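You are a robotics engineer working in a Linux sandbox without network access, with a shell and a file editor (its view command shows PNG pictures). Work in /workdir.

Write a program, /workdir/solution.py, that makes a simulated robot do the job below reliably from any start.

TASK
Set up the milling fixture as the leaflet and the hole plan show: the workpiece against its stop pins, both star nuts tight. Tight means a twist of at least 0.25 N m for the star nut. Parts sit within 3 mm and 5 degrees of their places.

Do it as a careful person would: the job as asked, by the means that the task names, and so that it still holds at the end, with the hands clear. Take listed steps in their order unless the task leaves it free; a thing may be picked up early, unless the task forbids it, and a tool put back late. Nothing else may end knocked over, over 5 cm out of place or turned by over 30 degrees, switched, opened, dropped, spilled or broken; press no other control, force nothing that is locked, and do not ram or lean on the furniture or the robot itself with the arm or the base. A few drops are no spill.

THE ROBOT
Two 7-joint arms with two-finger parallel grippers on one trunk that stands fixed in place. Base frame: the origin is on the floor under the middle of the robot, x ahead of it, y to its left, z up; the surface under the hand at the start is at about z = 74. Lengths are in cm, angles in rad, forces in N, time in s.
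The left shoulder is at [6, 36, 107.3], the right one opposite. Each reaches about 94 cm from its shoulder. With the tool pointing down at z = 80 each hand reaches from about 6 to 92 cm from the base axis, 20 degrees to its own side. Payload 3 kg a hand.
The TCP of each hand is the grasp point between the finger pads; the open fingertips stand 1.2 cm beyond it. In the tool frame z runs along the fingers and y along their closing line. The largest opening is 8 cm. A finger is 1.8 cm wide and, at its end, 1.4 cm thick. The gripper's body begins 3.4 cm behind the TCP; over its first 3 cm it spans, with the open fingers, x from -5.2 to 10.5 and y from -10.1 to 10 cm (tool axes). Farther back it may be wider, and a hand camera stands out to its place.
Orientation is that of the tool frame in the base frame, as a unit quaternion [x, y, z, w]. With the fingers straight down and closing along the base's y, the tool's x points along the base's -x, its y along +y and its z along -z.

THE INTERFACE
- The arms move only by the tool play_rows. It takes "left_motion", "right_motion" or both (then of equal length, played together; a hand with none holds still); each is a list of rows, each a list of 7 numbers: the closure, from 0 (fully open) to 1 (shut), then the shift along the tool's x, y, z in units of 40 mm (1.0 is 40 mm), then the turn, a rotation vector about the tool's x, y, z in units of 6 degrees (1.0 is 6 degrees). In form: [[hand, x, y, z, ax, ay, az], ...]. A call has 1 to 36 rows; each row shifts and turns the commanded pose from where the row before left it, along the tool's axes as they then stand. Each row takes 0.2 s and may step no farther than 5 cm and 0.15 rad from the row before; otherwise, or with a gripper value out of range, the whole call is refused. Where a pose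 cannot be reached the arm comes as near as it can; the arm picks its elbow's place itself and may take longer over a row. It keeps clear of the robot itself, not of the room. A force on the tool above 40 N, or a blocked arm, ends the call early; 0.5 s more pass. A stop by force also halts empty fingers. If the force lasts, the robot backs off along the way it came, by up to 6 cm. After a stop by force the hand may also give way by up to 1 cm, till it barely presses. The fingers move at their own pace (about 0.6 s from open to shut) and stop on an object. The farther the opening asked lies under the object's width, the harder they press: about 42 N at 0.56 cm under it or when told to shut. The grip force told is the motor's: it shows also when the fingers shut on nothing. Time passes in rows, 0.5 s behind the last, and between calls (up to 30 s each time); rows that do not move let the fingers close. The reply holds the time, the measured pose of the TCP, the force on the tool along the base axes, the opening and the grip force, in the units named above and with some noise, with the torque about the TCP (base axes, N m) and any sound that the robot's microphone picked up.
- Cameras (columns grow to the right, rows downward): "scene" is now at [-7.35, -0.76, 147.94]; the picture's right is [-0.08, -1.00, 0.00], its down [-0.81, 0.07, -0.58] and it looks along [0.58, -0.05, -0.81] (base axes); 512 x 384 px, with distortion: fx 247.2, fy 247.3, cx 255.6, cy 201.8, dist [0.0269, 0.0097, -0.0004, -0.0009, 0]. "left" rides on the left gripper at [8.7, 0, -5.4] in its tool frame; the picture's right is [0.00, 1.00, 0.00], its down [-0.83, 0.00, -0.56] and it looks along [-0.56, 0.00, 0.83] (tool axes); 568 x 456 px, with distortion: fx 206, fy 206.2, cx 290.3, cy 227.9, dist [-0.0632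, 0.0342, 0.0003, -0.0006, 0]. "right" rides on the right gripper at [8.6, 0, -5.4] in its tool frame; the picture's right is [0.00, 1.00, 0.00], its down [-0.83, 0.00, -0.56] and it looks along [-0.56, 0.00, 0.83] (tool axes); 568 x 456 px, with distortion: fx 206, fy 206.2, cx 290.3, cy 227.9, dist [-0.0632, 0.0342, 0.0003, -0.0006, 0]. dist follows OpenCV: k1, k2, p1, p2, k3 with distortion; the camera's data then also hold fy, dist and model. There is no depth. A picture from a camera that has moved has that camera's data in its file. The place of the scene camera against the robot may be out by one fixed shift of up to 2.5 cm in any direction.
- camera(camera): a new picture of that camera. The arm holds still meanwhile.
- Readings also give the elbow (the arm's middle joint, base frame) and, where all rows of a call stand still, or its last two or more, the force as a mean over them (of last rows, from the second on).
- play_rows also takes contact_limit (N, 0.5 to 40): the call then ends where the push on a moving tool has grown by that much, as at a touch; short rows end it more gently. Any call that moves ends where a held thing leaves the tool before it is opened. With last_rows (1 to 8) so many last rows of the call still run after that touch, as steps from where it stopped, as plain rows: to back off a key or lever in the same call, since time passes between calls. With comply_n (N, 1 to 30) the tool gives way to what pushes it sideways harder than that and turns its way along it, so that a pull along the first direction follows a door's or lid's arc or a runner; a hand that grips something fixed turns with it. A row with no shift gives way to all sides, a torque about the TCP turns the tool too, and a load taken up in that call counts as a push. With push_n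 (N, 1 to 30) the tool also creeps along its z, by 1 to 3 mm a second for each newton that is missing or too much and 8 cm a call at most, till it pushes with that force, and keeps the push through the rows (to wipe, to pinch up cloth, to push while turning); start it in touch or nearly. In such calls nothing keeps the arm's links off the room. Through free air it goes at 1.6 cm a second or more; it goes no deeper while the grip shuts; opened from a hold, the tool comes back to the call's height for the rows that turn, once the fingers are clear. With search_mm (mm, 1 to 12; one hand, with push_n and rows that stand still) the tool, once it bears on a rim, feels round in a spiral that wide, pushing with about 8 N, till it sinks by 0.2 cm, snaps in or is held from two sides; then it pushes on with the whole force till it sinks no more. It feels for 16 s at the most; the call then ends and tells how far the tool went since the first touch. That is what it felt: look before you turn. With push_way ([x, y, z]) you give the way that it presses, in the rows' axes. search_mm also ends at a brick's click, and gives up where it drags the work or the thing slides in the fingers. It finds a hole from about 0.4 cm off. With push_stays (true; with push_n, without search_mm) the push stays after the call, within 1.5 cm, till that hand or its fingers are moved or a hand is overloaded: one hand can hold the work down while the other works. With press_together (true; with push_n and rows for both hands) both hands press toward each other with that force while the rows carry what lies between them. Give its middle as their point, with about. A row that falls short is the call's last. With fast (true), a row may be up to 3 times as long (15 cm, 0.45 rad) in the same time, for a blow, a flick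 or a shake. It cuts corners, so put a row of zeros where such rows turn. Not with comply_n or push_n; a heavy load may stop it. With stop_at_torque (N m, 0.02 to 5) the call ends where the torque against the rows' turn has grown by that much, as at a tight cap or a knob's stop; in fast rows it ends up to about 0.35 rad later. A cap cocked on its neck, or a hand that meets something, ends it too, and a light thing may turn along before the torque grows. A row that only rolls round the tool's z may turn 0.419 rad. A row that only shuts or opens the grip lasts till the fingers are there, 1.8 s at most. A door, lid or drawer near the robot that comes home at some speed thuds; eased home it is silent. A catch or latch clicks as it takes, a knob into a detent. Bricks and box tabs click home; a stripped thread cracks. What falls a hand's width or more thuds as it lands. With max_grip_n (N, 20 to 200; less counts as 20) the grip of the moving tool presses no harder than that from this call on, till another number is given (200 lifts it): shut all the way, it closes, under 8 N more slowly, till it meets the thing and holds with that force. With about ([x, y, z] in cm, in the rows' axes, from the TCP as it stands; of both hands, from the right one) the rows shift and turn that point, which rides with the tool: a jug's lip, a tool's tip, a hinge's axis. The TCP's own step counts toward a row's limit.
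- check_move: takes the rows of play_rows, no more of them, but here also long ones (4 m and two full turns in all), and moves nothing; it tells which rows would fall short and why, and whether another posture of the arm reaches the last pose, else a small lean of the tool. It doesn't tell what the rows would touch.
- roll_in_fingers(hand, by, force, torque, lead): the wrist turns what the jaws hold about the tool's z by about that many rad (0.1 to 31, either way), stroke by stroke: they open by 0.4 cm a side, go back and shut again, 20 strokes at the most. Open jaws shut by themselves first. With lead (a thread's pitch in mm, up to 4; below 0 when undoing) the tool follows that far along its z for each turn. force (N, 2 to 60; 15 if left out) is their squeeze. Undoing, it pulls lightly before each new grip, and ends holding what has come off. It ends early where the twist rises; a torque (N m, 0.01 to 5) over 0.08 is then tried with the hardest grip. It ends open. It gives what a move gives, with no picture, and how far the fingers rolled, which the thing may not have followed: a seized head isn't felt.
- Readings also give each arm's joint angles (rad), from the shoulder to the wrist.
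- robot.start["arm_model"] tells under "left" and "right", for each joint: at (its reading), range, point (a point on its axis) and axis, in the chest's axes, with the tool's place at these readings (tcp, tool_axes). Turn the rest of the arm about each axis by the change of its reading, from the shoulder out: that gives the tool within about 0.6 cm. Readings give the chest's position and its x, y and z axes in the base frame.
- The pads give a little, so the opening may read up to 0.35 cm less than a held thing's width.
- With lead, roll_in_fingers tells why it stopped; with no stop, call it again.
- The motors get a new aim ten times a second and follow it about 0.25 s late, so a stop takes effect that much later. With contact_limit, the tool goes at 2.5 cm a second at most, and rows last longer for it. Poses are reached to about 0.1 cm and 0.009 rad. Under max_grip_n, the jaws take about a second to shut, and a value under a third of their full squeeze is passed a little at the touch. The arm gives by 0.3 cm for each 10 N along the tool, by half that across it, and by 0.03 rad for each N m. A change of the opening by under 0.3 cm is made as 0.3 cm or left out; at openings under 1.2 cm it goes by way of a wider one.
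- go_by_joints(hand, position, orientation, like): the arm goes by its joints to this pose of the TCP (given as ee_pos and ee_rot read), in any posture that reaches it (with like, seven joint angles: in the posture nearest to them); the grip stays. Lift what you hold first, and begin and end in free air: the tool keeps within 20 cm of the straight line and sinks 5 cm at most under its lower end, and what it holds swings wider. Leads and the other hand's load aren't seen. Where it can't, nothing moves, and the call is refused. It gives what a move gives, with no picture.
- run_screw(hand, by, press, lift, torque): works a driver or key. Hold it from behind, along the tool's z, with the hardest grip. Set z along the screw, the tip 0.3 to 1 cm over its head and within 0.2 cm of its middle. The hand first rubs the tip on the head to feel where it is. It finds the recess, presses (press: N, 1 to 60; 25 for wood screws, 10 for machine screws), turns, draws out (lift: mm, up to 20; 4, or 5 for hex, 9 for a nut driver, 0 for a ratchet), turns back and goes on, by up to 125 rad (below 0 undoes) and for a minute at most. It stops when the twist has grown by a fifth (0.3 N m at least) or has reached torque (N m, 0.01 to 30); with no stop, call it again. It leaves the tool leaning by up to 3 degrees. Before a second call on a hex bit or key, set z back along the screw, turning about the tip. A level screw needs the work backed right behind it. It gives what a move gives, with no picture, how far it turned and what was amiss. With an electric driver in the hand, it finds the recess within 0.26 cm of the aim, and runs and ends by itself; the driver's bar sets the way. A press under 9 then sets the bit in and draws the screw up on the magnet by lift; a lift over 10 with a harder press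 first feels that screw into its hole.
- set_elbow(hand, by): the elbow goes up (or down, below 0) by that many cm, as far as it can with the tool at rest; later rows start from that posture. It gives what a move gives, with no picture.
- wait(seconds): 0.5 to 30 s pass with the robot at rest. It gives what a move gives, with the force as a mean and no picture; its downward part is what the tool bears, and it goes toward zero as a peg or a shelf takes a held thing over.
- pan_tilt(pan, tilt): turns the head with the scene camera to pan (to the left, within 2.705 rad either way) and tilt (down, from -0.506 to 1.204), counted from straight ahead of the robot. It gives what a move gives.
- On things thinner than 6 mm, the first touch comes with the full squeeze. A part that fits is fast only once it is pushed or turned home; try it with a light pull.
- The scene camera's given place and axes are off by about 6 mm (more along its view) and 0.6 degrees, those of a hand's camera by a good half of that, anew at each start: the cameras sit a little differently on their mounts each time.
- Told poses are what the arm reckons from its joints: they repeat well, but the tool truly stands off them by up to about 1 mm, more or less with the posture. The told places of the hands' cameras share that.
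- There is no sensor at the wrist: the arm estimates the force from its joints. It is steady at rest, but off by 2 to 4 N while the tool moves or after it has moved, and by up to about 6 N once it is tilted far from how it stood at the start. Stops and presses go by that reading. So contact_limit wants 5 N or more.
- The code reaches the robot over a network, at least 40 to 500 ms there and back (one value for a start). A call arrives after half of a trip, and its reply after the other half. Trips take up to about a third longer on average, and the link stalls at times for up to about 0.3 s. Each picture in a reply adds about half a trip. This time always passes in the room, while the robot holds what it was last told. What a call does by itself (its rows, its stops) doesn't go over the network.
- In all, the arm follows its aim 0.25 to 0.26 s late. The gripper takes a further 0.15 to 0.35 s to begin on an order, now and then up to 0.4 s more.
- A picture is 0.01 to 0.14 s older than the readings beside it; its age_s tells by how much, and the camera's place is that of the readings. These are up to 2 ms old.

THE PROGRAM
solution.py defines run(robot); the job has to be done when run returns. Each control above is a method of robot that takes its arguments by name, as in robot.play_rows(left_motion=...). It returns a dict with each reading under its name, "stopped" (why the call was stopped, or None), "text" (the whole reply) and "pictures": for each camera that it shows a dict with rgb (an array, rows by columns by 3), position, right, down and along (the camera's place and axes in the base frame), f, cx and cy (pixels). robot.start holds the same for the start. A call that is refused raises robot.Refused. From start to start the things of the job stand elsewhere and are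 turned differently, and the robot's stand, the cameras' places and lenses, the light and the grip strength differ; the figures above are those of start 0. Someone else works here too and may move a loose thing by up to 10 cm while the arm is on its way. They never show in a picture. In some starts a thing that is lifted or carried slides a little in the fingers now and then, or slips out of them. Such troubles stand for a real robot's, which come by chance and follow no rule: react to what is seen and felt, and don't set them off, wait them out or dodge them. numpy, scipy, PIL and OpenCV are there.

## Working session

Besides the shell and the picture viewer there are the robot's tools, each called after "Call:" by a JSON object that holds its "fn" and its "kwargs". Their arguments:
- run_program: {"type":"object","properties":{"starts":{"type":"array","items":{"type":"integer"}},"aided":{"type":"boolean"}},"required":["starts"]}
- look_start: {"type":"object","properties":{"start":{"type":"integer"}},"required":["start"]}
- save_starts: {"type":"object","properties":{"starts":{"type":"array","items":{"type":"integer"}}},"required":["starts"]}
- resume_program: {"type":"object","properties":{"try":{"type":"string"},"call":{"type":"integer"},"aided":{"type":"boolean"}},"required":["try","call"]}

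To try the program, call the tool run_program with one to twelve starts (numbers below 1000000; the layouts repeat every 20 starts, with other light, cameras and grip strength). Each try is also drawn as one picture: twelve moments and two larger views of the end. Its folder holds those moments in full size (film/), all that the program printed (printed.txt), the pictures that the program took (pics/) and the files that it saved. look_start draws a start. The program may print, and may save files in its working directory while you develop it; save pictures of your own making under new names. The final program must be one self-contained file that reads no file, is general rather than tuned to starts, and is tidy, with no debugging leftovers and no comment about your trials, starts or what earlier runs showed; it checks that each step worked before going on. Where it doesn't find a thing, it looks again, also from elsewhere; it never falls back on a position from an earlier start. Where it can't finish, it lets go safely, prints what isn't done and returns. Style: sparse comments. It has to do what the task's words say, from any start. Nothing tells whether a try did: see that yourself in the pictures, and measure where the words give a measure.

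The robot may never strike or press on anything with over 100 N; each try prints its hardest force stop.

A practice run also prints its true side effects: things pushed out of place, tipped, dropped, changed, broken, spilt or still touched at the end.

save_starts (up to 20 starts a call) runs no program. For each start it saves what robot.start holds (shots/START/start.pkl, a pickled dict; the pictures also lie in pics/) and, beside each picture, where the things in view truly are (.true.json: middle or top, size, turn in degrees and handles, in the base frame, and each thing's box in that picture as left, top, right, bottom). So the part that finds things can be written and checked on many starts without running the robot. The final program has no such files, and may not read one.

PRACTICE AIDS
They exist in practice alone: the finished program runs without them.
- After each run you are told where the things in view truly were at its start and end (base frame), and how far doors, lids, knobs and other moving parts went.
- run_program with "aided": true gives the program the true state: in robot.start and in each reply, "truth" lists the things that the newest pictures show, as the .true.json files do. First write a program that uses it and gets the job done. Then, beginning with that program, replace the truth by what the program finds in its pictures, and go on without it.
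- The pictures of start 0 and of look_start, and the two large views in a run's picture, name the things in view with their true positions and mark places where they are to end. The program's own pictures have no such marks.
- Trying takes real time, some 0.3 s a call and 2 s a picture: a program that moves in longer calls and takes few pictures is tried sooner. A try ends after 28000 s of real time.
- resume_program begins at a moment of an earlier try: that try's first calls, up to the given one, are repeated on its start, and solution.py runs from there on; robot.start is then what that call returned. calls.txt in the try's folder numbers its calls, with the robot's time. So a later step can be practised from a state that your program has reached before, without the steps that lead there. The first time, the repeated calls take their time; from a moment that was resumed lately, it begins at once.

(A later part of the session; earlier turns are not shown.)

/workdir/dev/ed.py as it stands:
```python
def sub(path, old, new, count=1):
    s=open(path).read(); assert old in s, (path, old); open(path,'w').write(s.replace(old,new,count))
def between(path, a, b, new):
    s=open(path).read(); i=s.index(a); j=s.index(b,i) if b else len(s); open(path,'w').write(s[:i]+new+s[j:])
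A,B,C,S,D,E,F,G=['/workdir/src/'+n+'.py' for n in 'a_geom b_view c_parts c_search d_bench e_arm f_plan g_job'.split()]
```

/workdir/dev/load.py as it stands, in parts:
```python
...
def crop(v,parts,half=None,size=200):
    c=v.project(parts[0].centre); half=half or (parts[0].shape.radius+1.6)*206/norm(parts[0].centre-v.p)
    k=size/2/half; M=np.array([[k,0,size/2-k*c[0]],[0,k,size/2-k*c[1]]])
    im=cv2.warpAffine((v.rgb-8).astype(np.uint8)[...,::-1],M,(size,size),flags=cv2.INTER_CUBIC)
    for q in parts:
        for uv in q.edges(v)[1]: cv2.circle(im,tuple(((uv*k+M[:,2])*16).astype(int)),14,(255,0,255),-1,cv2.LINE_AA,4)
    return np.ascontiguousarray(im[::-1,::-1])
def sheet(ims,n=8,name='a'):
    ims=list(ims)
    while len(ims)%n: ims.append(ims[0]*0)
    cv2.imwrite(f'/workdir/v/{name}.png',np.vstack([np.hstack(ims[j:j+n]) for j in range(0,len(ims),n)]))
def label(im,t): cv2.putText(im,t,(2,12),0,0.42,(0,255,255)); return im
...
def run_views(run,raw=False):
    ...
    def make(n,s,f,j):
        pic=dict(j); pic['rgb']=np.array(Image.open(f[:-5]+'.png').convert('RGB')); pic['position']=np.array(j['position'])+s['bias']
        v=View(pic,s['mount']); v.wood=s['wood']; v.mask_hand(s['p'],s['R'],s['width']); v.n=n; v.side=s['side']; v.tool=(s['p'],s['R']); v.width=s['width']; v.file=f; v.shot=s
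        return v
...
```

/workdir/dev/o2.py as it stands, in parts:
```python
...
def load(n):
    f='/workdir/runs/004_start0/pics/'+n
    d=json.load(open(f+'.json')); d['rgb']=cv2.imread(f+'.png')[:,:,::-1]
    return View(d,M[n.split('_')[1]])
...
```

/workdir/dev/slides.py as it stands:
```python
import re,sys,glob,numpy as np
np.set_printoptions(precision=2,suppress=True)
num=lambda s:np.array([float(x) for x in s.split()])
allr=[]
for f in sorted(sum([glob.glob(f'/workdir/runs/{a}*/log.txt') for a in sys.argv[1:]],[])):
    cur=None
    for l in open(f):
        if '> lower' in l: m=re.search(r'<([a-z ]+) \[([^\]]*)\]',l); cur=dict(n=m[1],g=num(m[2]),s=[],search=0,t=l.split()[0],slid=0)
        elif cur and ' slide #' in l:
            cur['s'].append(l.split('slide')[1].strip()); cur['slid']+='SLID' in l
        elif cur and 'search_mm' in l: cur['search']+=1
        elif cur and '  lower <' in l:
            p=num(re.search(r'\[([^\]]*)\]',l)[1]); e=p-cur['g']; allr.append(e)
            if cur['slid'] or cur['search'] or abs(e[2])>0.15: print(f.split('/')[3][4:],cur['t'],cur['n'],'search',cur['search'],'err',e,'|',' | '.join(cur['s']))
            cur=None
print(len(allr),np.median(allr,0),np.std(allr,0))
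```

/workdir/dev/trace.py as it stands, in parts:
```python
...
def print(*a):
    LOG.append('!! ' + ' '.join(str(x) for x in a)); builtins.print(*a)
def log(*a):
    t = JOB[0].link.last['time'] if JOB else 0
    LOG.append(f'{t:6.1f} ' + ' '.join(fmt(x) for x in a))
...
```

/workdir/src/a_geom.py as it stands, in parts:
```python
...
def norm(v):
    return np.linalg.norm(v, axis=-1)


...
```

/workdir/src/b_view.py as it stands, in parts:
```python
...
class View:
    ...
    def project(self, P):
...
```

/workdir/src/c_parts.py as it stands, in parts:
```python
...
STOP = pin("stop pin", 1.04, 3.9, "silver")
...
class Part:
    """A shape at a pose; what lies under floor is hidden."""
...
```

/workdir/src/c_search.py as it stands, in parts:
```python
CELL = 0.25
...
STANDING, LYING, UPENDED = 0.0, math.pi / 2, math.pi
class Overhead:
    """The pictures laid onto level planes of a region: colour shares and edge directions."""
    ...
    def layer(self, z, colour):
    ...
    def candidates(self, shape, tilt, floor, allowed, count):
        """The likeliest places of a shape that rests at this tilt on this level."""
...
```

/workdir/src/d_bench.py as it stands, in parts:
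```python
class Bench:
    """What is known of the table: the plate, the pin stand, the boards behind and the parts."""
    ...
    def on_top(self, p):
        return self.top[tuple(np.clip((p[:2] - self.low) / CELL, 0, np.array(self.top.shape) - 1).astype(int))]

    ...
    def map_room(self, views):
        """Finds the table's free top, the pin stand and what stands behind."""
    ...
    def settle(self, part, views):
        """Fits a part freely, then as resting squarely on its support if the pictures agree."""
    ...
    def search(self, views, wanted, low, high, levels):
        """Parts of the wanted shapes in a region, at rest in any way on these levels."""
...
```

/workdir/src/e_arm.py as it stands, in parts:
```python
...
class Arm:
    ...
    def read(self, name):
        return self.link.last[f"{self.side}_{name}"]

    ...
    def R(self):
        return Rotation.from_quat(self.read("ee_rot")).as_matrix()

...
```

View /workdir/runs/015_start21/film.png

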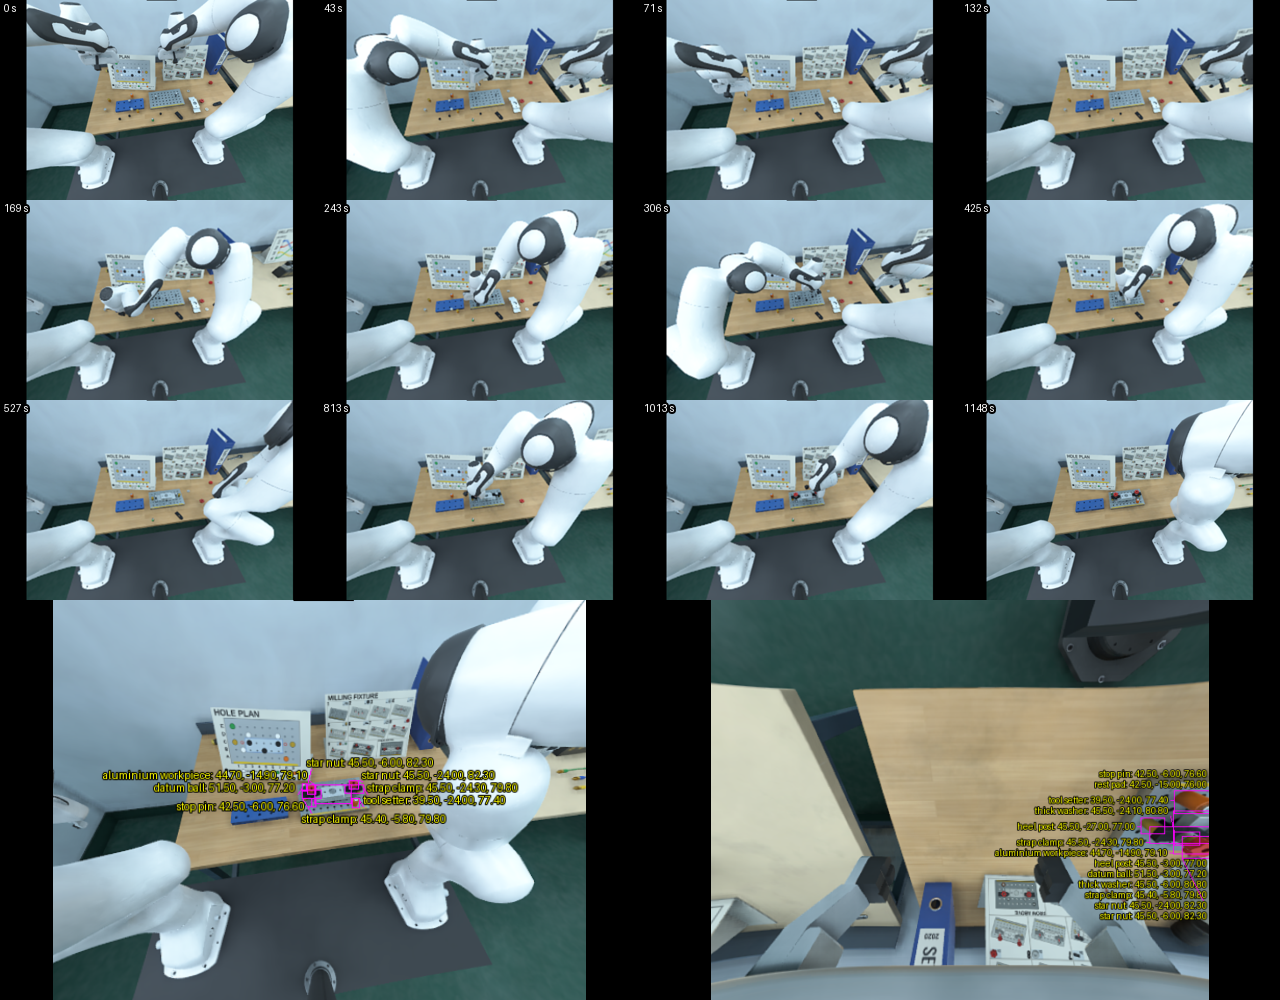

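```bash
cd /workdir && python3 dev/slides.py 014 015 | cut -c1-260
```

```text
start0 146.4 rest pad search 1 err [-0.03 -0.02  0.08] | #33 [-0.05 -0.04 0.01] 0.27 0.73 | #34 [-0.07 -0.04 0.01] 0.21 0.57 SLID [0.14 0.00 -0.16] 10.72 0.74 | #35 [-0.10 -0.00 0.10] -8.82 0.75 SLID [-0.10 0.00 0.10] -8.82 0.75 | #36 [-0.03 -0.00 0.02] -0.61 
start0 271.9 stop pin search 1 err [0.02 0.06 0.1 ] | #60 [0.07 0.04 0.17] -0.43 0.65 SLID [0.07 0.00 0.17] -0.43 0.65 | #61 [-0.03 -0.02 0.02] 0.12 0.63
start0 355.2 heel post search 1 err [-0.01 -0.13  0.06] | #72 [0.10 0.01 -0.05] -0.71 0.61 | #73 [0.02 0.04 0.00] -0.35 0.68
start0 425.6 strap clamp search 1 err [-0.12 -0.02 -0.01] | #84 [-0.02 -0.06 -0.07] 0.54 0.52 | #85 [-0.01 -0.12 -0.10] 0.68 0.57
start0 455.9 strap clamp search 1 err [-0.17  0.05 -0.01] | #90 [-0.03 -0.04 0.04] -0.45 0.47 | #91 [-0.01 0.01 0.00] -0.44 0.41
start0 513.6 washer search 1 err [-0.17  0.12  0.  ] | #102 [0.04 -0.05 0.00] -0.30 0.72 | #103 [0.05 -0.03 -0.00] -0.13 0.68
start3 167.6 stop pin search 1 err [ 0.31  0.05 -0.1 ] | #39 [0.00 0.00 0.02] 3.21 0.00 | #40 [0.14 -0.02 -0.20] -1.94 0.28 SLID [-0.13 0.00 0.16] -1.56 0.62
start3 355.2 strap clamp search 1 err [-0.09 -0.14  0.08] | #75 [0.18 -0.08 -0.08] 0.03 0.64 SLID [0.18 0.00 -0.08] 0.03 0.64 | #76 [0.04 -0.00 0.02] 0.26 0.71
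start8 276.5 stop pin search 1 err [-0.06 -0.04 -0.12] | #59 [-0.01 -0.07 -0.06] -0.34 0.55 | #60 [-0.03 -0.06 -0.02] -0.36 0.53
start8 395.5 heel post search 0 err [ 0.08  0.16 -0.18] | #77 [-0.33 0.02 0.28] 2.15 0.53 SLID [-0.33 0.00 0.28] 2.15 0.53 | #78 [-0.02 -0.02 0.07] 0.17 0.60
start8 426.3 strap clamp search 1 err [ 0.08 -0.16  0.  ] | #83 [-0.14 0.03 -0.09] 0.38 0.72 | #84 [-0.11 0.04 -0.05] 0.44 0.73
start8 905.1 tool setter search 0 err [ 0.01 -0.07  0.08] | #119 [-0.03 -0.06 -0.01] 3.97 0.56 SLID [-0.03 0.00 -0.01] 3.97 0.56 | #120 [-0.20 0.02 0.10] -1.23 0.23
start21 177.3 rest pad search 1 err [0.1  0.   0.17] | #33 [0.03 0.04 0.05] 0.13 0.60 | #34 [-0.08 0.03 0.09] 1.05 0.44 SLID [0.24 0.00 -0.13] 0.69 0.69
start21 217.7 stop pin search 1 err [ 0.22  0.04 -0.04] | #39 [0.11 -0.07 0.01] 0.97 0.61 | #40 [0.07 -0.04 0.00] 0.04 0.42
start21 261.1 stop pin search 0 err [0.08 0.06 0.15] | #45 [-0.02 -0.04 0.09] 0.09 0.63 | #46 [-0.04 -0.04 0.12] 0.44 0.55
start21 488.2 heel post search 1 err [ 0.05 -0.04  0.31] | #80 [-0.06 0.04 0.06] -0.15 0.87 | #81 [-0.13 0.01 0.21] 5.01 0.64 SLID [-0.13 0.00 0.21] 5.01 0.64
start21 531.8 strap clamp search 1 err [ 0.04  0.1  -0.02] | #86 [0.09 0.12 0.02] -0.48 0.60 | #87 [0.01 0.15 0.17] -0.80 0.58
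start21 572.5 strap clamp search 0 err [ 0.07 -0.09 -0.02] | #92 [-0.12 -0.05 -0.15] 1.25 0.70 | #93 [-0.18 -0.04 -0.09] 0.22 0.72 SLID [-0.18 0.00 -0.09] 0.22 0.72
start21 604.1 washer search 1 err [ 0.14  0.13 -0.02] | #98 [-0.04 -0.03 0.01] 0.07 0.75 | #99 [0.01 -0.04 -0.03] 0.28 0.75
start21 1066.9 tool setter search 1 err [ 0.03  0.09 -0.01] | #122 [-0.13 0.03 0.07] -0.45 0.73 | #123 [-0.28 0.02 0.06] -2.06 0.40
start21 1117.9 datum ball search 1 err [-0.06  0.    0.12] | #128 [0.08 -0.01 0.12] 0.08 0.56 | #129 [0.29 -0.03 0.02] 0.79 0.51 SLID [0.29 0.00 0.02] 0.79 0.51
start24 99.2 rest pad search 0 err [-0.01 -0.09 -0.03] | #21 [0.00 0.05 0.09] -7.72 0.77 SLID [0.00 0.00 0.09] -7.72 0.77 | #22 [-0.02 0.02 -0.02] 6.76 0.72 SLID [-0.02 0.00 -0.02] 6.76 0.72
start24 194.3 rest pad search 1 err [-0.05 -0.03  0.02] | #37 [-0.05 0.04 0.17] -0.14 0.69 | #38 [0.02 0.03 0.11] 4.65 0.65 SLID [0.02 0.00 0.11] 4.65 0.65
start24 259.7 stop pin search 0 err [ 0.02 -0.07  0.09] | #49 [-0.11 0.03 0.24] 4.06 0.74 SLID [-0.11 0.00 0.24] 4.06 0.74 | #50 [-0.05 0.04 0.08] 1.10 0.62
start24 373.6 stop pin search 0 err [ 0.   -0.01  0.11] | #68 [0.15 0.04 0.05] -0.53 0.64 | #69 [0.06 0.04 0.08] -0.92 0.47 SLID [0.31 0.00 -0.07] -0.33 0.58
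start24 505.6 heel post search 1 err [-0.09  0.12  0.06] | #86 [0.05 0.01 -0.01] -0.47 0.80 | #87 [-0.06 0.02 0.01] 3.96 0.59 SLID [0.19 0.00 -0.14] -0.33 0.61
start24 598.0 strap clamp search 1 err [-0.19 -0.02 -0.01] | #98 [-0.05 -0.02 -0.01] -0.08 0.76 | #99 [-0.04 -0.02 -0.04] -0.20 0.77
start24 729.8 star nut search 0 err [ 0.04  0.03 -0.15] | #123 [0.00 0.01 -0.04] 0.92 0.77 | #124 [0.02 0.01 -0.06] 0.37 0.71
start24 1120.0 tool setter search 0 err [-0.04 -0.02  0.28] | #135 [0.09 0.07 0.03] 4.44 0.74 SLID [0.09 0.00 0.03] 4.44 0.74 | #136 [-0.10 0.01 0.14] -1.45 0.38
start29 217.7 stop pin search 1 err [-0.13 -0.01  0.1 ] | #39 [-0.00 0.03 0.01] 4.15 0.75 SLID [-0.00 0.00 0.01] 4.15 0.75 | #40 [-0.02 0.01 -0.04] 0.40 0.57
start29 526.9 strap clamp search 1 err [ 0.11 -0.13  0.03] | #84 [0.17 0.07 0.14] 2.16 0.69 SLID [0.17 0.00 0.14] 2.16 0.69 | #85 [0.05 0.00 -0.14] 0.21 0.73
start29 568.5 strap clamp search 1 err [ 0.07  0.03 -0.02] | #90 [0.06 -0.13 -0.16] 1.22 0.69 | #91 [0.01 -0.13 -0.12] 0.99 0.70
start29 608.3 washer search 0 err [0.07 0.05 0.09] | #96 [0.19 -0.04 0.17] -0.35 0.76 SLID [0.19 0.00 0.17] -0.35 0.76 | #97 [0.02 0.01 0.00] -0.58 0.69
start29 714.5 star nut search 0 err [0.   0.13 0.03] | #114 [0.16 0.05 0.22] -2.29 0.73 SLID [0.16 0.00 0.22] -2.29 0.73 | #115 [-0.03 0.02 -0.03] 0.04 0.80
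start29 1126.4 tool setter search 0 err [-0.01 -0.02 -0.02] | #126 [-0.24 0.03 0.04] 0.36 0.74 SLID [-0.24 0.00 0.04] 0.36 0.74 | #127 [-0.37 0.03 0.09] -2.73 0.40
start30 232.0 stop pin search 0 err [0.   0.   0.08] | #39 [0.20 0.03 -0.05] -0.63 0.67 SLID [0.20 0.00 -0.05] -0.63 0.67 | #40 [-0.05 0.00 0.02] -0.05 0.52
start34 187.1 rest pad search 1 err [-0.31 -0.46  0.31] | #33 [-0.08 0.08 0.08] -0.57 0.33 | #34 [0.01 0.08 0.07] 1.74 0.41 SLID [-0.68 0.00 0.35] -18.55 0.55
start34 275.1 stop pin search 0 err [0.11 0.03 0.01] | #45 [0.01 -0.01 0.18] 5.52 0.56 SLID [0.01 0.00 0.18] 5.52 0.56 | #46 [0.11 -0.01 -0.07] 1.77 0.66
start34 378.9 workpiece search 0 err [-0.03  0.06  0.36] | #61 [-0.02 0.02 0.01] -0.03 0.60 | #62 [-0.06 -0.00 0.05] 0.11 0.57
start34 441.6 workpiece search 0 err [-0.01  0.04  0.3 ] | #71 [-0.03 0.03 -0.02] 0.05 0.62 | #72 [-0.00 0.05 0.02] 0.32 0.58
start34 504.1 workpiece search 0 err [-0.02  0.05  0.33] | #81 [-0.01 0.03 0.01] 0.07 0.59 | #82 [0.03 0.03 0.03] 0.09 0.59
start34 564.5 workpiece search 0 err [0.02 0.07 0.34] | #91 [-0.02 0.04 0.03] -0.13 0.59 | #92 [-0.02 0.03 0.01] 0.10 0.58
start34 624.3 workpiece search 0 err [-0.03  0.05  0.32] | #101 [-0.00 0.04 0.01] 0.19 0.57 | #102 [0.01 0.03 0.03] 0.30 0.61
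start34 686.3 workpiece search 0 err [0.02 0.04 0.34] | #111 [0.05 0.03 0.04] 0.06 0.57 | #112 [0.01 0.06 0.01] 0.23 0.55
start34 746.0 workpiece search 0 err [0.   0.06 0.33] | #121 [0.02 -0.00 0.02] 0.12 0.60 | #122 [-0.03 0.05 -0.00] 0.11 0.51
start36 86.2 rest pad search 1 err [-0.03 -0.09  0.04] | #21 [0.01 0.04 0.04] -7.30 0.78 SLID [0.01 0.00 0.04] -7.30 0.78 | #22 [-0.02 -0.01 -0.02] -0.52 0.77
start36 149.7 rest pad search 0 err [-0.06  0.06  0.  ] | #33 [-0.09 -0.05 0.13] -7.24 0.56 SLID [0.20 0.00 -0.08] -7.46 0.68 | #34 [-0.15 -0.03 0.07] 7.22 0.73 SLID [-0.15 0.00 0.07] 7.22 0.73
start36 301.0 heel post search 0 err [-0.12  0.01  0.29] | #63 [-0.21 -0.05 0.05] 4.45 0.64 SLID [-0.21 0.00 0.05] 4.45 0.64 | #64 [0.02 0.03 0.04] -0.12 0.54
start36 325.0 heel post search 0 err [-0.06 -0.04  0.25] | #69 [-0.12 -0.04 0.04] 4.29 0.70 SLID [-0.12 0.00 0.04] 4.29 0.70 | #70 [-0.01 -0.01 -0.02] -0.20 0.76
start36 354.7 strap clamp search 1 err [-0.08 -0.13  0.08] | #75 [0.19 -0.08 -0.12] 0.43 0.62 SLID [0.19 0.00 -0.12] 0.43 0.62 | #76 [0.07 -0.02 -0.02] 0.16 0.67
start36 384.9 strap clamp search 1 err [-0.2   0.22 -0.08] | #81 [0.11 -0.09 -0.04] -0.67 0.68 | #82 [0.10 -0.06 -0.02] -0.90 0.67
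start36 413.0 washer search 1 err [-0.05 -0.06  0.02] | #87 [-0.00 0.00 -0.02] 0.04 0.61 | #88 [0.00 -0.01 -0.03] -0.21 0.67
start36 440.5 washer search 1 err [-0.12 -0.01 -0.04] | #93 [0.04 -0.02 -0.06] -0.37 0.55 | #94 [-0.03 -0.02 0.02] 0.10 0.53
start36 833.4 tool setter search 0 err [0.   0.1  0.04] | #111 [0.16 0.01 0.04] 5.02 0.70 SLID [0.16 0.00 0.04] 5.02 0.70 | #112 [-0.14 -0.01 0.06] -1.68 0.35
start39 169.9 stop pin search 1 err [-0.17  0.12  0.05] | #39 [-0.09 -0.04 -0.01] -0.10 0.76 | #40 [-0.10 -0.03 -0.00] -0.28 0.59
start39 314.5 heel post search 1 err [0.04 0.14 0.03] | #63 [-0.10 -0.00 0.01] 4.24 0.78 SLID [-0.10 0.00 0.01] 4.24 0.78 | #64 [0.03 0.00 0.03] 0.41 0.63
start39 375.9 strap clamp search 0 err [ 0.03 -0.06  0.19] | #75 [0.20 0.03 -0.14] 0.80 0.65 SLID [0.20 0.00 -0.14] 0.80 0.65 | #76 [0.06 0.03 -0.01] 0.28 0.70
start39 406.6 strap clamp search 0 err [ 0.06  0.   -0.01] | #81 [0.17 -0.06 0.09] -0.27 0.71 | #82 [0.20 -0.06 0.10] 0.06 0.74 SLID [0.20 0.00 0.10] 0.06 0.74
start39 435.8 washer search 1 err [ 0.08  0.1  -0.01] | #87 [0.03 0.04 -0.04] 0.76 0.70 | #88 [0.02 0.05 -0.01] 0.10 0.68
start39 465.8 washer search 0 err [-0.07  0.06  0.1 ] | #93 [0.13 0.01 -0.07] 4.02 0.72 SLID [0.13 0.00 -0.07] 4.02 0.72 | #94 [0.00 -0.02 0.01] -1.96 0.72
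start39 938.0 datum ball search 1 err [-0.08  0.07  0.  ] | #117 [0.04 0.03 0.02] -1.73 0.64 | #118 [-0.03 0.03 0.02] -0.83 0.60
149 [0.01 0.01 0.02] [0.08 0.07 0.1 ]
```

```bash
cd /workdir && cat > dev/t16.py <<'EOF'
exec(open('/workdir/dev/load.py').read())
cases=[('015_start39',63),('015_start36',63),('015_start29',39),('015_start24',49),('015_start24',135),('015_start36',21),('015_start29',84),('015_start29',96),('015_start29',114),('015_start39',93)]
ims=[]
for run,n in cases:
    V,S=run_views(run)
    for k in (n-1,n,n+1):
        v=V[k]; p,R=v.tool
        c=v.project(p+R@[0,0,0.6]); half=50; size=210; kk=size/2/half
        M=np.array([[kk,0,size/2-kk*round(c[0])],[0,kk,size/2-kk*round(c[1])]])
        im=cv2.warpAffine((v.rgb-8).astype(np.uint8)[...,::-1],M,(size,size),flags=cv2.INTER_CUBIC)
        im=np.ascontiguousarray(im[::-1,::-1])
        for y in range(0,size,30): im[y,::6]=(255,0,255)
        ims.append(label(im,f'{run[-2:]} #{k}'))
sheet(ims,6)
EOF
python3 dev/t16.py
```

```text
(no output)
```

View /workdir/v/a.png

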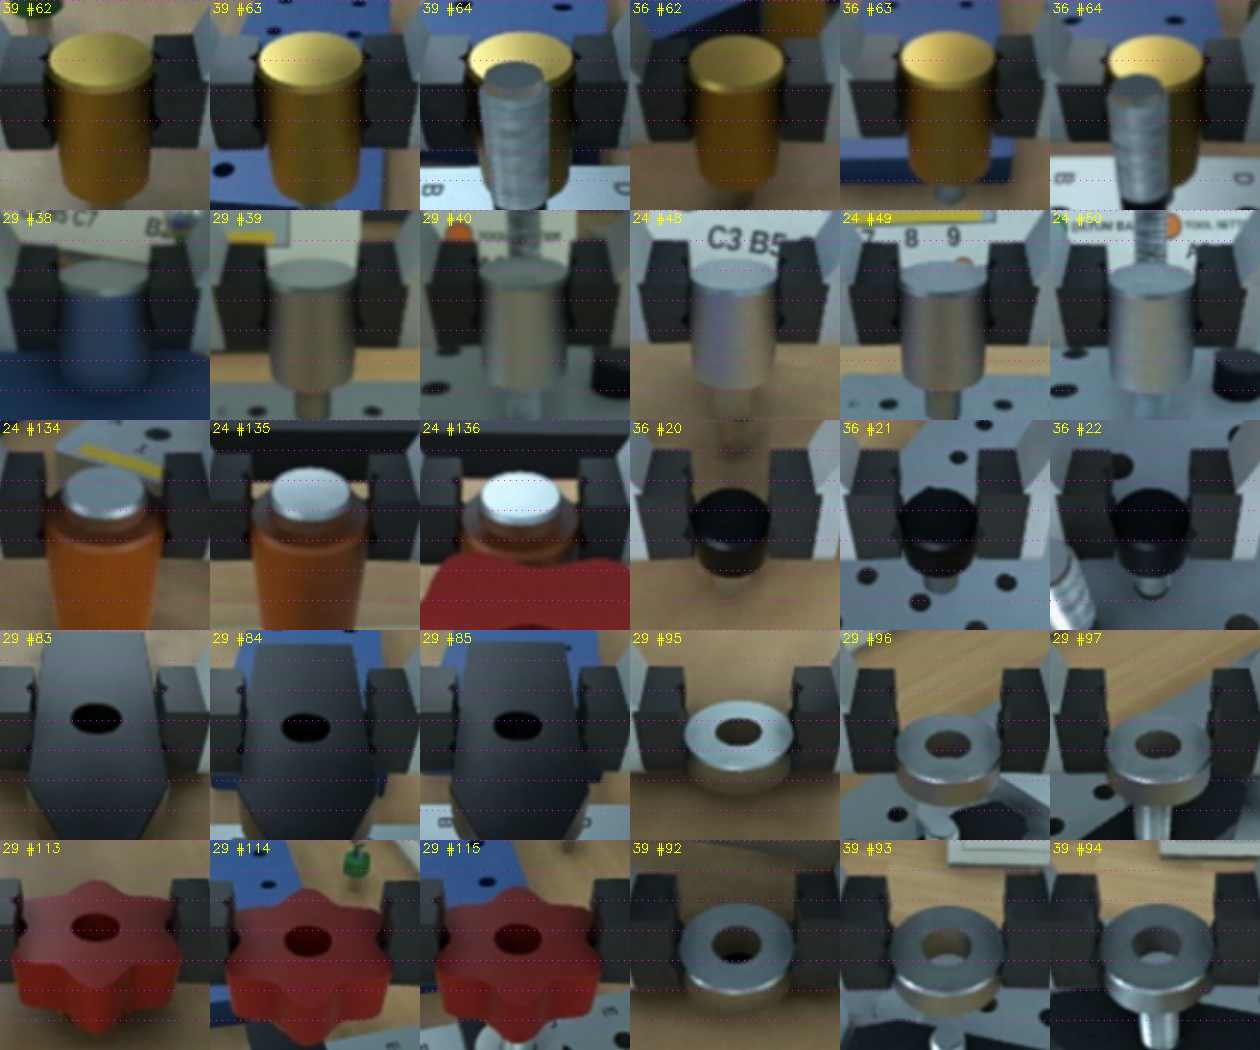

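```bash
cd /workdir && cat > dev/goals.py <<'EOF'
import re,sys,glob,numpy as np,collections
np.set_printoptions(precision=2,suppress=True)
num=lambda s:np.array([float(x) for x in s.split()])
D=collections.defaultdict(list)
for f in sorted(sum([glob.glob(f'/workdir/runs/{a}*/log.txt') for a in sys.argv[1:]],[])):
    prev=None
    for l in open(f):
        m=re.search(r'at_goal (\w+) <([a-z ]+) \[([^\]]*)\] t(\d+) h(-?\d+) s(\S+) e([\d.]+)r?> \[([^\]]*)\]',l)
        if m and m[3]!=prev:
            prev=m[3]; e=num(m[8]); D[m[2]].append([*e,float(m[7])])
            if np.linalg.norm(e)>0.14 or float(m[7])<0.45: print(f.split('/')[3],l.strip()[:150])
for k,v in D.items(): v=np.array(v); print(k,len(v),np.median(v,0),v.std(0),v[:,3].min())
EOF
python3 dev/goals.py 014 015 | cut -c1-190; ./why 015_start34 'SLID .-0.68' 8 10
```

```text
015_start34 224.0   at_goal True <rest pad [70.27 -20.82 74.75] t0 h-90 s0.35 e0.46> [-0.13 0.14 -0.00]
015_start34 409.7   at_goal False <workpiece [69.46 -14.77 77.45] t0 h-90 s0.26 e0.27> [-0.10 0.15 0.01]
015_start34 426.0   at_goal False <workpiece [69.65 -14.83 77.68] t5 h90 s0.73 e0.73> [0.02 0.12 0.24]
015_start34 472.2   at_goal False <workpiece [69.47 -14.73 77.45] t0 h-90 s0.28 e0.29> [-0.08 0.19 0.01]
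015_start34 488.5   at_goal False <workpiece [69.67 -14.83 77.69] t6 h90 s0.73 e0.74> [0.04 0.13 0.24]
015_start34 531.0   at_goal False <workpiece [69.49 -14.83 77.46] t0 h-89 s0.26 e0.27> [-0.06 0.09 0.01]
015_start34 547.7   at_goal False <workpiece [69.68 -14.83 77.69] t6 h90 s0.71 e0.72> [0.05 0.13 0.24]
015_start34 591.3   at_goal False <workpiece [69.48 -14.71 77.46] t0 h-90 s0.30 e0.31> [-0.07 0.21 0.01]
015_start34 607.7   at_goal False <workpiece [69.68 -14.82 77.69] t5 h90 s0.71 e0.71> [0.05 0.13 0.24]
015_start34 653.2   at_goal False <workpiece [69.50 -14.82 77.46] t0 h-90 s0.28 e0.29> [-0.05 0.10 0.01]
015_start34 669.6   at_goal False <workpiece [69.68 -14.83 77.69] t5 h90 s0.72 e0.73> [0.06 0.13 0.24]
015_start34 713.1   at_goal False <workpiece [69.48 -14.83 77.46] t0 h-90 s0.26 e0.27> [-0.07 0.09 0.01]
015_start34 729.5   at_goal False <workpiece [69.68 -14.84 77.68] t6 h90 s0.71 e0.72> [0.05 0.12 0.23]
015_start34 774.4   at_goal False <workpiece [69.47 -14.69 77.46] t0 h-90 s0.32 e0.33> [-0.08 0.22 0.02]
rest pad 21 [ 0.02 -0.01  0.    0.81] [0.04 0.04 0.   0.08] 0.46
stop pin 20 [ 0.02 -0.01  0.    0.62] [0.03 0.02 0.   0.07] 0.5
workpiece 18 [0.04 0.12 0.01 0.67] [0.07 0.05 0.11 0.21] 0.27
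heel post 10 [0.   0.02 0.   0.72] [0.02 0.03 0.   0.08] 0.63
strap clamp 10 [-0.01 -0.01 -0.01  0.73] [0.05 0.04 0.01 0.05] 0.66
washer 10 [ 0.03 -0.01  0.    0.66] [0.05 0.05 0.   0.08] 0.5
star nut 10 [-0.04  0.    0.    0.81] [0.03 0.01 0.   0.03] 0.75
tool setter 5 [ 0.   -0.02  0.    0.61] [0.03 0.02 0.   0.11] 0.56
datum ball 5 [-0.04 -0.01  0.    0.71] [0.02 0.02 0.   0.01] 0.68
 162.2 at_goal True <rest pad [67.45 -15.01 74.74] t0 h-90 s0.80 e0.84> [0.05 -0.04 -0.00]
 162.2 > install <rest pad [70.40 -20.97 74.75] t0 h-90 s0.00 e0.00>
 162.2 > pick right <rest pad [77.46 12.80 74.07] t0 h3 s0.68 e0.81r> grip([-1.89 0.00 2.64] c0.62 True) <rest pad [77.46 12.80 74.07] t0 h-150 s0.00 e0.00> 0.65
 176.2 track (#30) <rest pad [77.45 12.82 74.07] t0 h3 s0.68 e0.71r>
 185.4 track (#30 #31) <rest pad [77.46 12.81 74.07] t0 h3 s0.74 e0.77r>
 187.1 shut_on R(y-150 l36) 1.67 <rest pad [-1.90 -0.00 2.66] t144 h-180 s0.00 e0.00> <rest pad [-1.92 -0.04 2.67] t145 h-180 s0.00 e0.57>
 187.1 > lower right <rest pad [70.40 -20.97 74.75] t0 h105 s0.00 e0.00> 1.50 True
 192.7 slide #33 [-0.08 0.08 0.08] -0.57 0.33
 197.0 slide #34 [0.01 0.08 0.07] 1.74 0.41 SLID [-0.68 0.00 0.35] -18.55 0.55
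 202.3 right {contact_limit:7.00} (70.24 -20.82 79.36) (0.00 0.80 1.40) w 1.67 TOUCH r7
 219.6 right {push_n:8.00 search_mm:3.50 push_way:(-0.81 -0.00 0.59)} (69.98 -21.23 78.93) (4.30 0.60 8.10) w 1.67 the right tool went since the first touch:[-0.28, -0.45, -0.43]
 219.6 lower <rest pad [70.09 -21.43 75.06] t1 h106 s0.00 e0.00> R(y106 l53) q (1.14 1.17 -0.87 1.64 -0.13 0.86 -1.19)
 224.0 at_goal True <rest pad [70.27 -20.82 74.75] t0 h-90 s0.35 e0.46> [-0.13 0.14 -0.00]
 224.0 > install <stop pin [67.40 -5.97 74.75] t0 h-90 s0.00 e0.00>
 224.0 > pick right <stop pin [65.57 12.23 74.56] t0 h-0 s0.74 e0.75r> grip([0.71 0.00 3.48] c0.20 True) <stop pin [65.57 12.23 74.56] t0 h60 s0.00 e0.00> 2.46
 228.8 track (#36) <stop pin [65.60 12.30 74.56] t0 h1 s0.54 e0.57r>
 235.6 track (#36 #37) <stop pin [65.61 12.31 74.60] t0 h4 s0.62 e0.65r>
 237.5 shut_on R(y60 l11) 2.01 <stop pin [0.55 -0.00 3.38] t169 h-180 s0.00 e0.00> <stop pin [0.36 0.05 3.42] t169 h-180 s0.00 e0.53>
 238.9 > lower right <stop pin [67.40 -5.97 74.75] t0 h0 s0.00 e0.00> 1.50 True
```

```bash
cd /workdir && head -32 runs/015_start30/log.txt | cut -c1-200; cat > dev/t17.py <<'EOF'
exec(open('/workdir/dev/load.py').read())
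V,S=run_views('015_start30')
views=V[:18]
b=Bench(S['middle'],S['yaw']); b.map_room(views)
print(b.blocks)
g=Part(STOP,[40.7,12.2,74.55],np.eye(3),76.0)
q=b.settle(g,views); print(q.p,q.sharp,q.score,[v.n for v in q.views])
o=Overhead(views,b.low,b.high)
for lev in (74.0,74.6):
    for c in o.candidates(STOP,0,lev,lambda xy:b.on_top(xy),10):
        q=b.settle(c,views); print(lev,c.p,q.p,round(q.sharp,2),round(q.score,2))
for c in o.candidates(STOP,LYING,74,lambda xy:b.on_top(xy),6):
    q=b.settle(c,views); print('ly',c.p,q.p,round(q.sharp,2),round(q.score,2),q.tilt,q.resting)
q=b.settle(g,views)
ims=[label(crop(v,[q]),f'#{v.n}') for v in q.views]+[label(crop(v,[q]),f'#{v.n}') for v in q.views]*0
top=(b.top*255).astype(np.uint8); wood=o.layer(74,'wood')[0][...,0]
im=np.dstack([top,(wood*255).astype(np.uint8),top*0])
for w in b.walls:
    if w[2]<74.1: k=((w[:2]-b.low)/CELL).astype(int); im[k[0],k[1]]=(0,0,255)
im=cv2.resize(im[::-1,::-1],None,fx=1.68,fy=1.68)
row=np.hstack(ims); out=np.zeros((im.shape[0]+200,1000,3),np.uint8); out[:200,:row.shape[1]]=row; out[200:,:im.shape[1]]=im[:,:1000]
cv2.imwrite('/workdir/v/a.png',out)
EOF
python3 dev/t17.py
```

```text
  74.5   update (#0 #1 #2 #3 #4 #5 #6 #7 #8 #9 #10 #11 #12 #13 #14 #15 #16 #17) False 
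          <stop pin [52.78 31.38 74.05] t0 h1 s0.59 e0.60r> 
          <heel post [51.78 22.19 74.03] t0 h2 s0.58 e0.72r> 
          <rest pad [27.11 -4.37 74.04] t0 h2 s0.59 e0.81r> 
          <tool setter [32.60 -6.39 74.04] t0 h3 s0.54 e0.72r> 
          <rest pad [28.64 14.88 74.04] t0 h-2 s0.58 e0.83r> 
          <rest pad [27.33 9.32 74.04] t0 h-0 s0.57 e0.78r> 
          <heel post [27.91 1.23 74.05] t0 h2 s0.53 e0.77r> 
          <washer [28.98 -13.77 74.03] t0 h-3 s0.48 e0.84r> 
          <datum ball [51.99 9.18 74.03] t0 h-6 s0.48 e0.69r> 
          <stop pin [54.03 13.41 74.04] t0 h-1 s0.46 e0.58r> 
          <stop pin [61.90 17.86 75.38] t87 h80 s0.35 e0.44>
  74.5   get_bearings [45.39 -14.95 76.23] ([0.35 0.09 0.99 -0.01 -0.00 0.00] [-0.01 -0.06 0.06] [4.79 -0.00 -0.56]) ([-0.19 0.54 0.38 -0.00 -0.00 0.01] [0.01 0.06 -0.06] [5.04 0.11 -0.24])
  74.5 > install <rest pad [45.39 -8.95 74.73] t0 h-90 s0.00 e0.00>
  74.5 > pick left <rest pad [27.33 9.32 74.04] t0 h-0 s0.57 e0.78r> grip([-0.78 0.00 3.04] c0.25 True) <rest pad [27.33 9.32 74.04] t0 h45 s0.00 e0.00> 2.97
 107.7   track (#18) <rest pad [27.34 9.39 74.03] t0 h1 s0.71 e0.81r>
 113.8   track (#18 #19) <rest pad [27.34 9.41 74.04] t0 h1 s0.68 e0.79r>
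 116.1   shut_on R(y45 l15) 1.69 <rest pad [-0.78 -0.00 3.04] t165 h-180 s0.00 e0.00> <rest pad [-0.60 0.05 3.09] t172 h-180 s0.00 e0.68>
 116.1 > lower left <rest pad [45.39 -8.95 74.73] t0 h-60 s0.00 e0.00> 1.50 True
 121.9   slide #21 [-0.09 -0.01 0.08] 0.02 0.63
 121.9   drift #21 [0.00 0.02 0.05]
 126.8   slide #22 [0.02 -0.02 0.06] 0.61 0.68
 126.8   drift #22 [0.04 0.03 0.03]
 134.9      play_rows left {contact_limit:7.00} (45.42 -9.03 77.96) (1.50 -2.60 1.00) w 1.69 stopped in row 10 (left hand): the force on the tool changed
 134.9   lower <rest pad [45.44 -8.96 74.77] t0 h-60 s0.00 e0.00> R(y-60 l14) q (0.44 0.78 0.47 1.77 -0.48 0.96 0.11)
 139.8   drift #23 [0.03 0.04 0.05]
 139.8   at_goal True <rest pad [45.40 -8.97 74.73] t0 h-90 s0.80 e0.83> [0.01 -0.02 -0.00]
 139.8   at_goal True <rest pad [45.40 -8.97 74.73] t0 h-90 s0.80 e0.83> [0.01 -0.02 -0.00]
 139.8 > install <rest pad [42.39 -14.95 74.73] t0 h-90 s0.00 e0.00>
 139.8 > pick left <rest pad [28.64 14.88 74.04] t0 h-2 s0.58 e0.83r> grip([0.00 0.00 2.95] c0.00 True) <rest pad [28.64 14.88 74.04] t0 h-60 s0.00 e0.00> 3.00
 144.9   track (#24) <rest pad [28.68 14.98 74.04] t0 h-1 s0.66 e0.78r>
 151.3   track (#24 #25) <rest pad [28.69 14.94 74.06] t0 h-1 s0.67 e0.75r>
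[(array([ 45.39, -14.95,  76.23]), array([[-0.,  1.,  0.],
       [-1., -0., -0.],
       [-0.,  0.,  1.]]), array([15.,  9.]))]
[40.8  12.35 74.78] 0.19999050693679934 0.0 [14, 15, 16, 10, 13]
```

View /workdir/v/a.png

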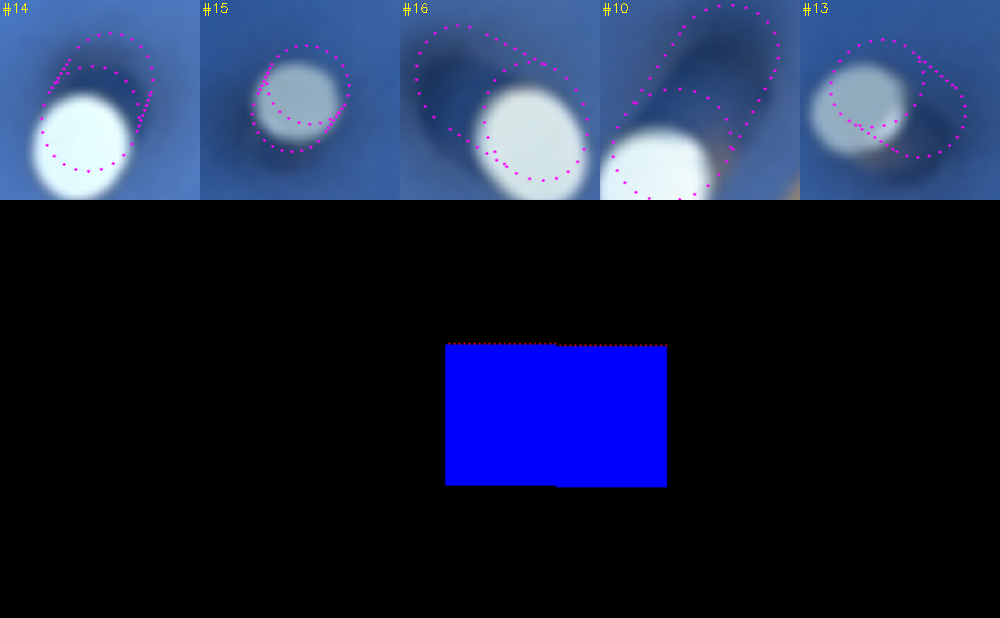

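```bash
cd /workdir && python3 - <<'EOF'
exec(open('dev/ed.py').read())
sub('dev/load.py',"""        pic=dict(j); pic['rgb']""","""        last=[q for q in S['shots'] if q['side']==s['side']][-1]
        if not np.any(s['mount']): s=dict(s,mount=last['mount'],wood=last['wood'],bias=last['bias'],p=s['p']+last['bias'])
        pic=dict(j); pic['rgb']""")
EOF
python3 dev/t17.py; python3 - <<'EOF'
exec(open('/workdir/dev/load.py').read())
V,S=run_views('015_start30')
sheet([pic(V[i],k=0.55) for i in (0,4,5,6,7,8,14,15)],4,'b')
EOF
```

```text
[(array([ 45.39, -14.95,  76.23]), array([[-0.,  1.,  0.],
       [-1., -0., -0.],
       [-0.,  0.,  1.]]), array([15.,  9.])), (array([ 19.44, -56.27,  76.03]), array([[ 0.93, -0.38,  0.  ],
       [ 0.38,  0.93,  0.  ],
       [ 0.  ,  0.  ,  1.  ]]), array([11.58, 30.06]))]
[40.66 12.25 74.52] 0.7325267248211088 0.6563096404538836 [14, 15, 16, 10, 1]
74.0 [52.64 31.25 74.  ] [52.78 31.38 74.04] 0.6 0.59
74.0 [53.89 13.5  74.  ] [54.03 13.41 74.04] 0.58 0.46
74.0 [62.64 18.5  74.  ] [62.6  18.43 74.03] 0.29 0.17
74.0 [62.14 24.   74.  ] [61.39 23.71 74.31] 0.33 0.32
74.0 [62.14 21.75 74.  ] [62.28 21.66 74.03] 0.34 0.27
74.0 [59.39 29.75 74.  ] [59.46 29.88 74.04] 0.25 0.21
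74.0 [ 24.89 -76.5   74.  ] [ 24.76 -76.45  74.01] 0.14 0.14
74.0 [61.64 13.25 74.  ] [61.63 13.31 74.04] 0.24 0.23
74.0 [66.64 13.25 74.  ] [66.82 13.27 74.03] 0.25 0.12
74.0 [61.14 28.75 74.  ] [60.71 28.69 74.22] 0.4 0.36
74.6 [52.64 31.25 74.6 ] [52.77 31.38 74.04] 0.61 0.48
74.6 [65.14 19.75 74.6 ] [65.42 19.76 74.74] 0.28 0.12
74.6 [61.64 23.75 74.6 ] [61.7  23.82 74.68] 0.32 0.25
74.6 [61.89 13.   74.6 ] [61.79 13.2  74.58] 0.27 0.22
74.6 [ 24.89 -76.    74.6 ] [ 24.91 -76.09  74.53] 0.16 0.15
74.6 [66.14 13.25 74.6 ] [66.05 12.94 74.82] 0.32 0.15
74.6 [62.14 18.75 74.6 ] [61.77 18.78 74.51] 0.38 0.28
74.6 [59.14 29.75 74.6 ] [59.46 30.03 74.65] 0.32 0.29
74.6 [64.64 23.25 74.6 ] [64.52 22.97 74.68] 0.32 0.27
74.6 [60.39 20.5  74.6 ] [60.4  20.64 74.78] 0.28 0.22
ly [61.89 17.8  75.04] [61.91 17.85 75.36] 0.43 0.34 1.5306936037752328 False
ly [60.64 27.55 75.04] [60.92 27.57 75.09] 0.34 0.27 1.570798890644596 True
ly [60.64 26.55 75.04] [61.07 26.78 75.08] 0.4 0.32 1.5707980673891389 True
ly [61.64 19.3  75.04] [62.14 19.38 75.08] 0.36 0.29 1.5707668289417744 True
ly [60.05 30.57 75.04] [60.54 30.86 75.08] 0.42 0.33 1.5708215283587557 True
ly [61.64 27.55 75.04] [61.54 27.43 75.16] 0.24 0.2 1.6497229660867059 False
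```

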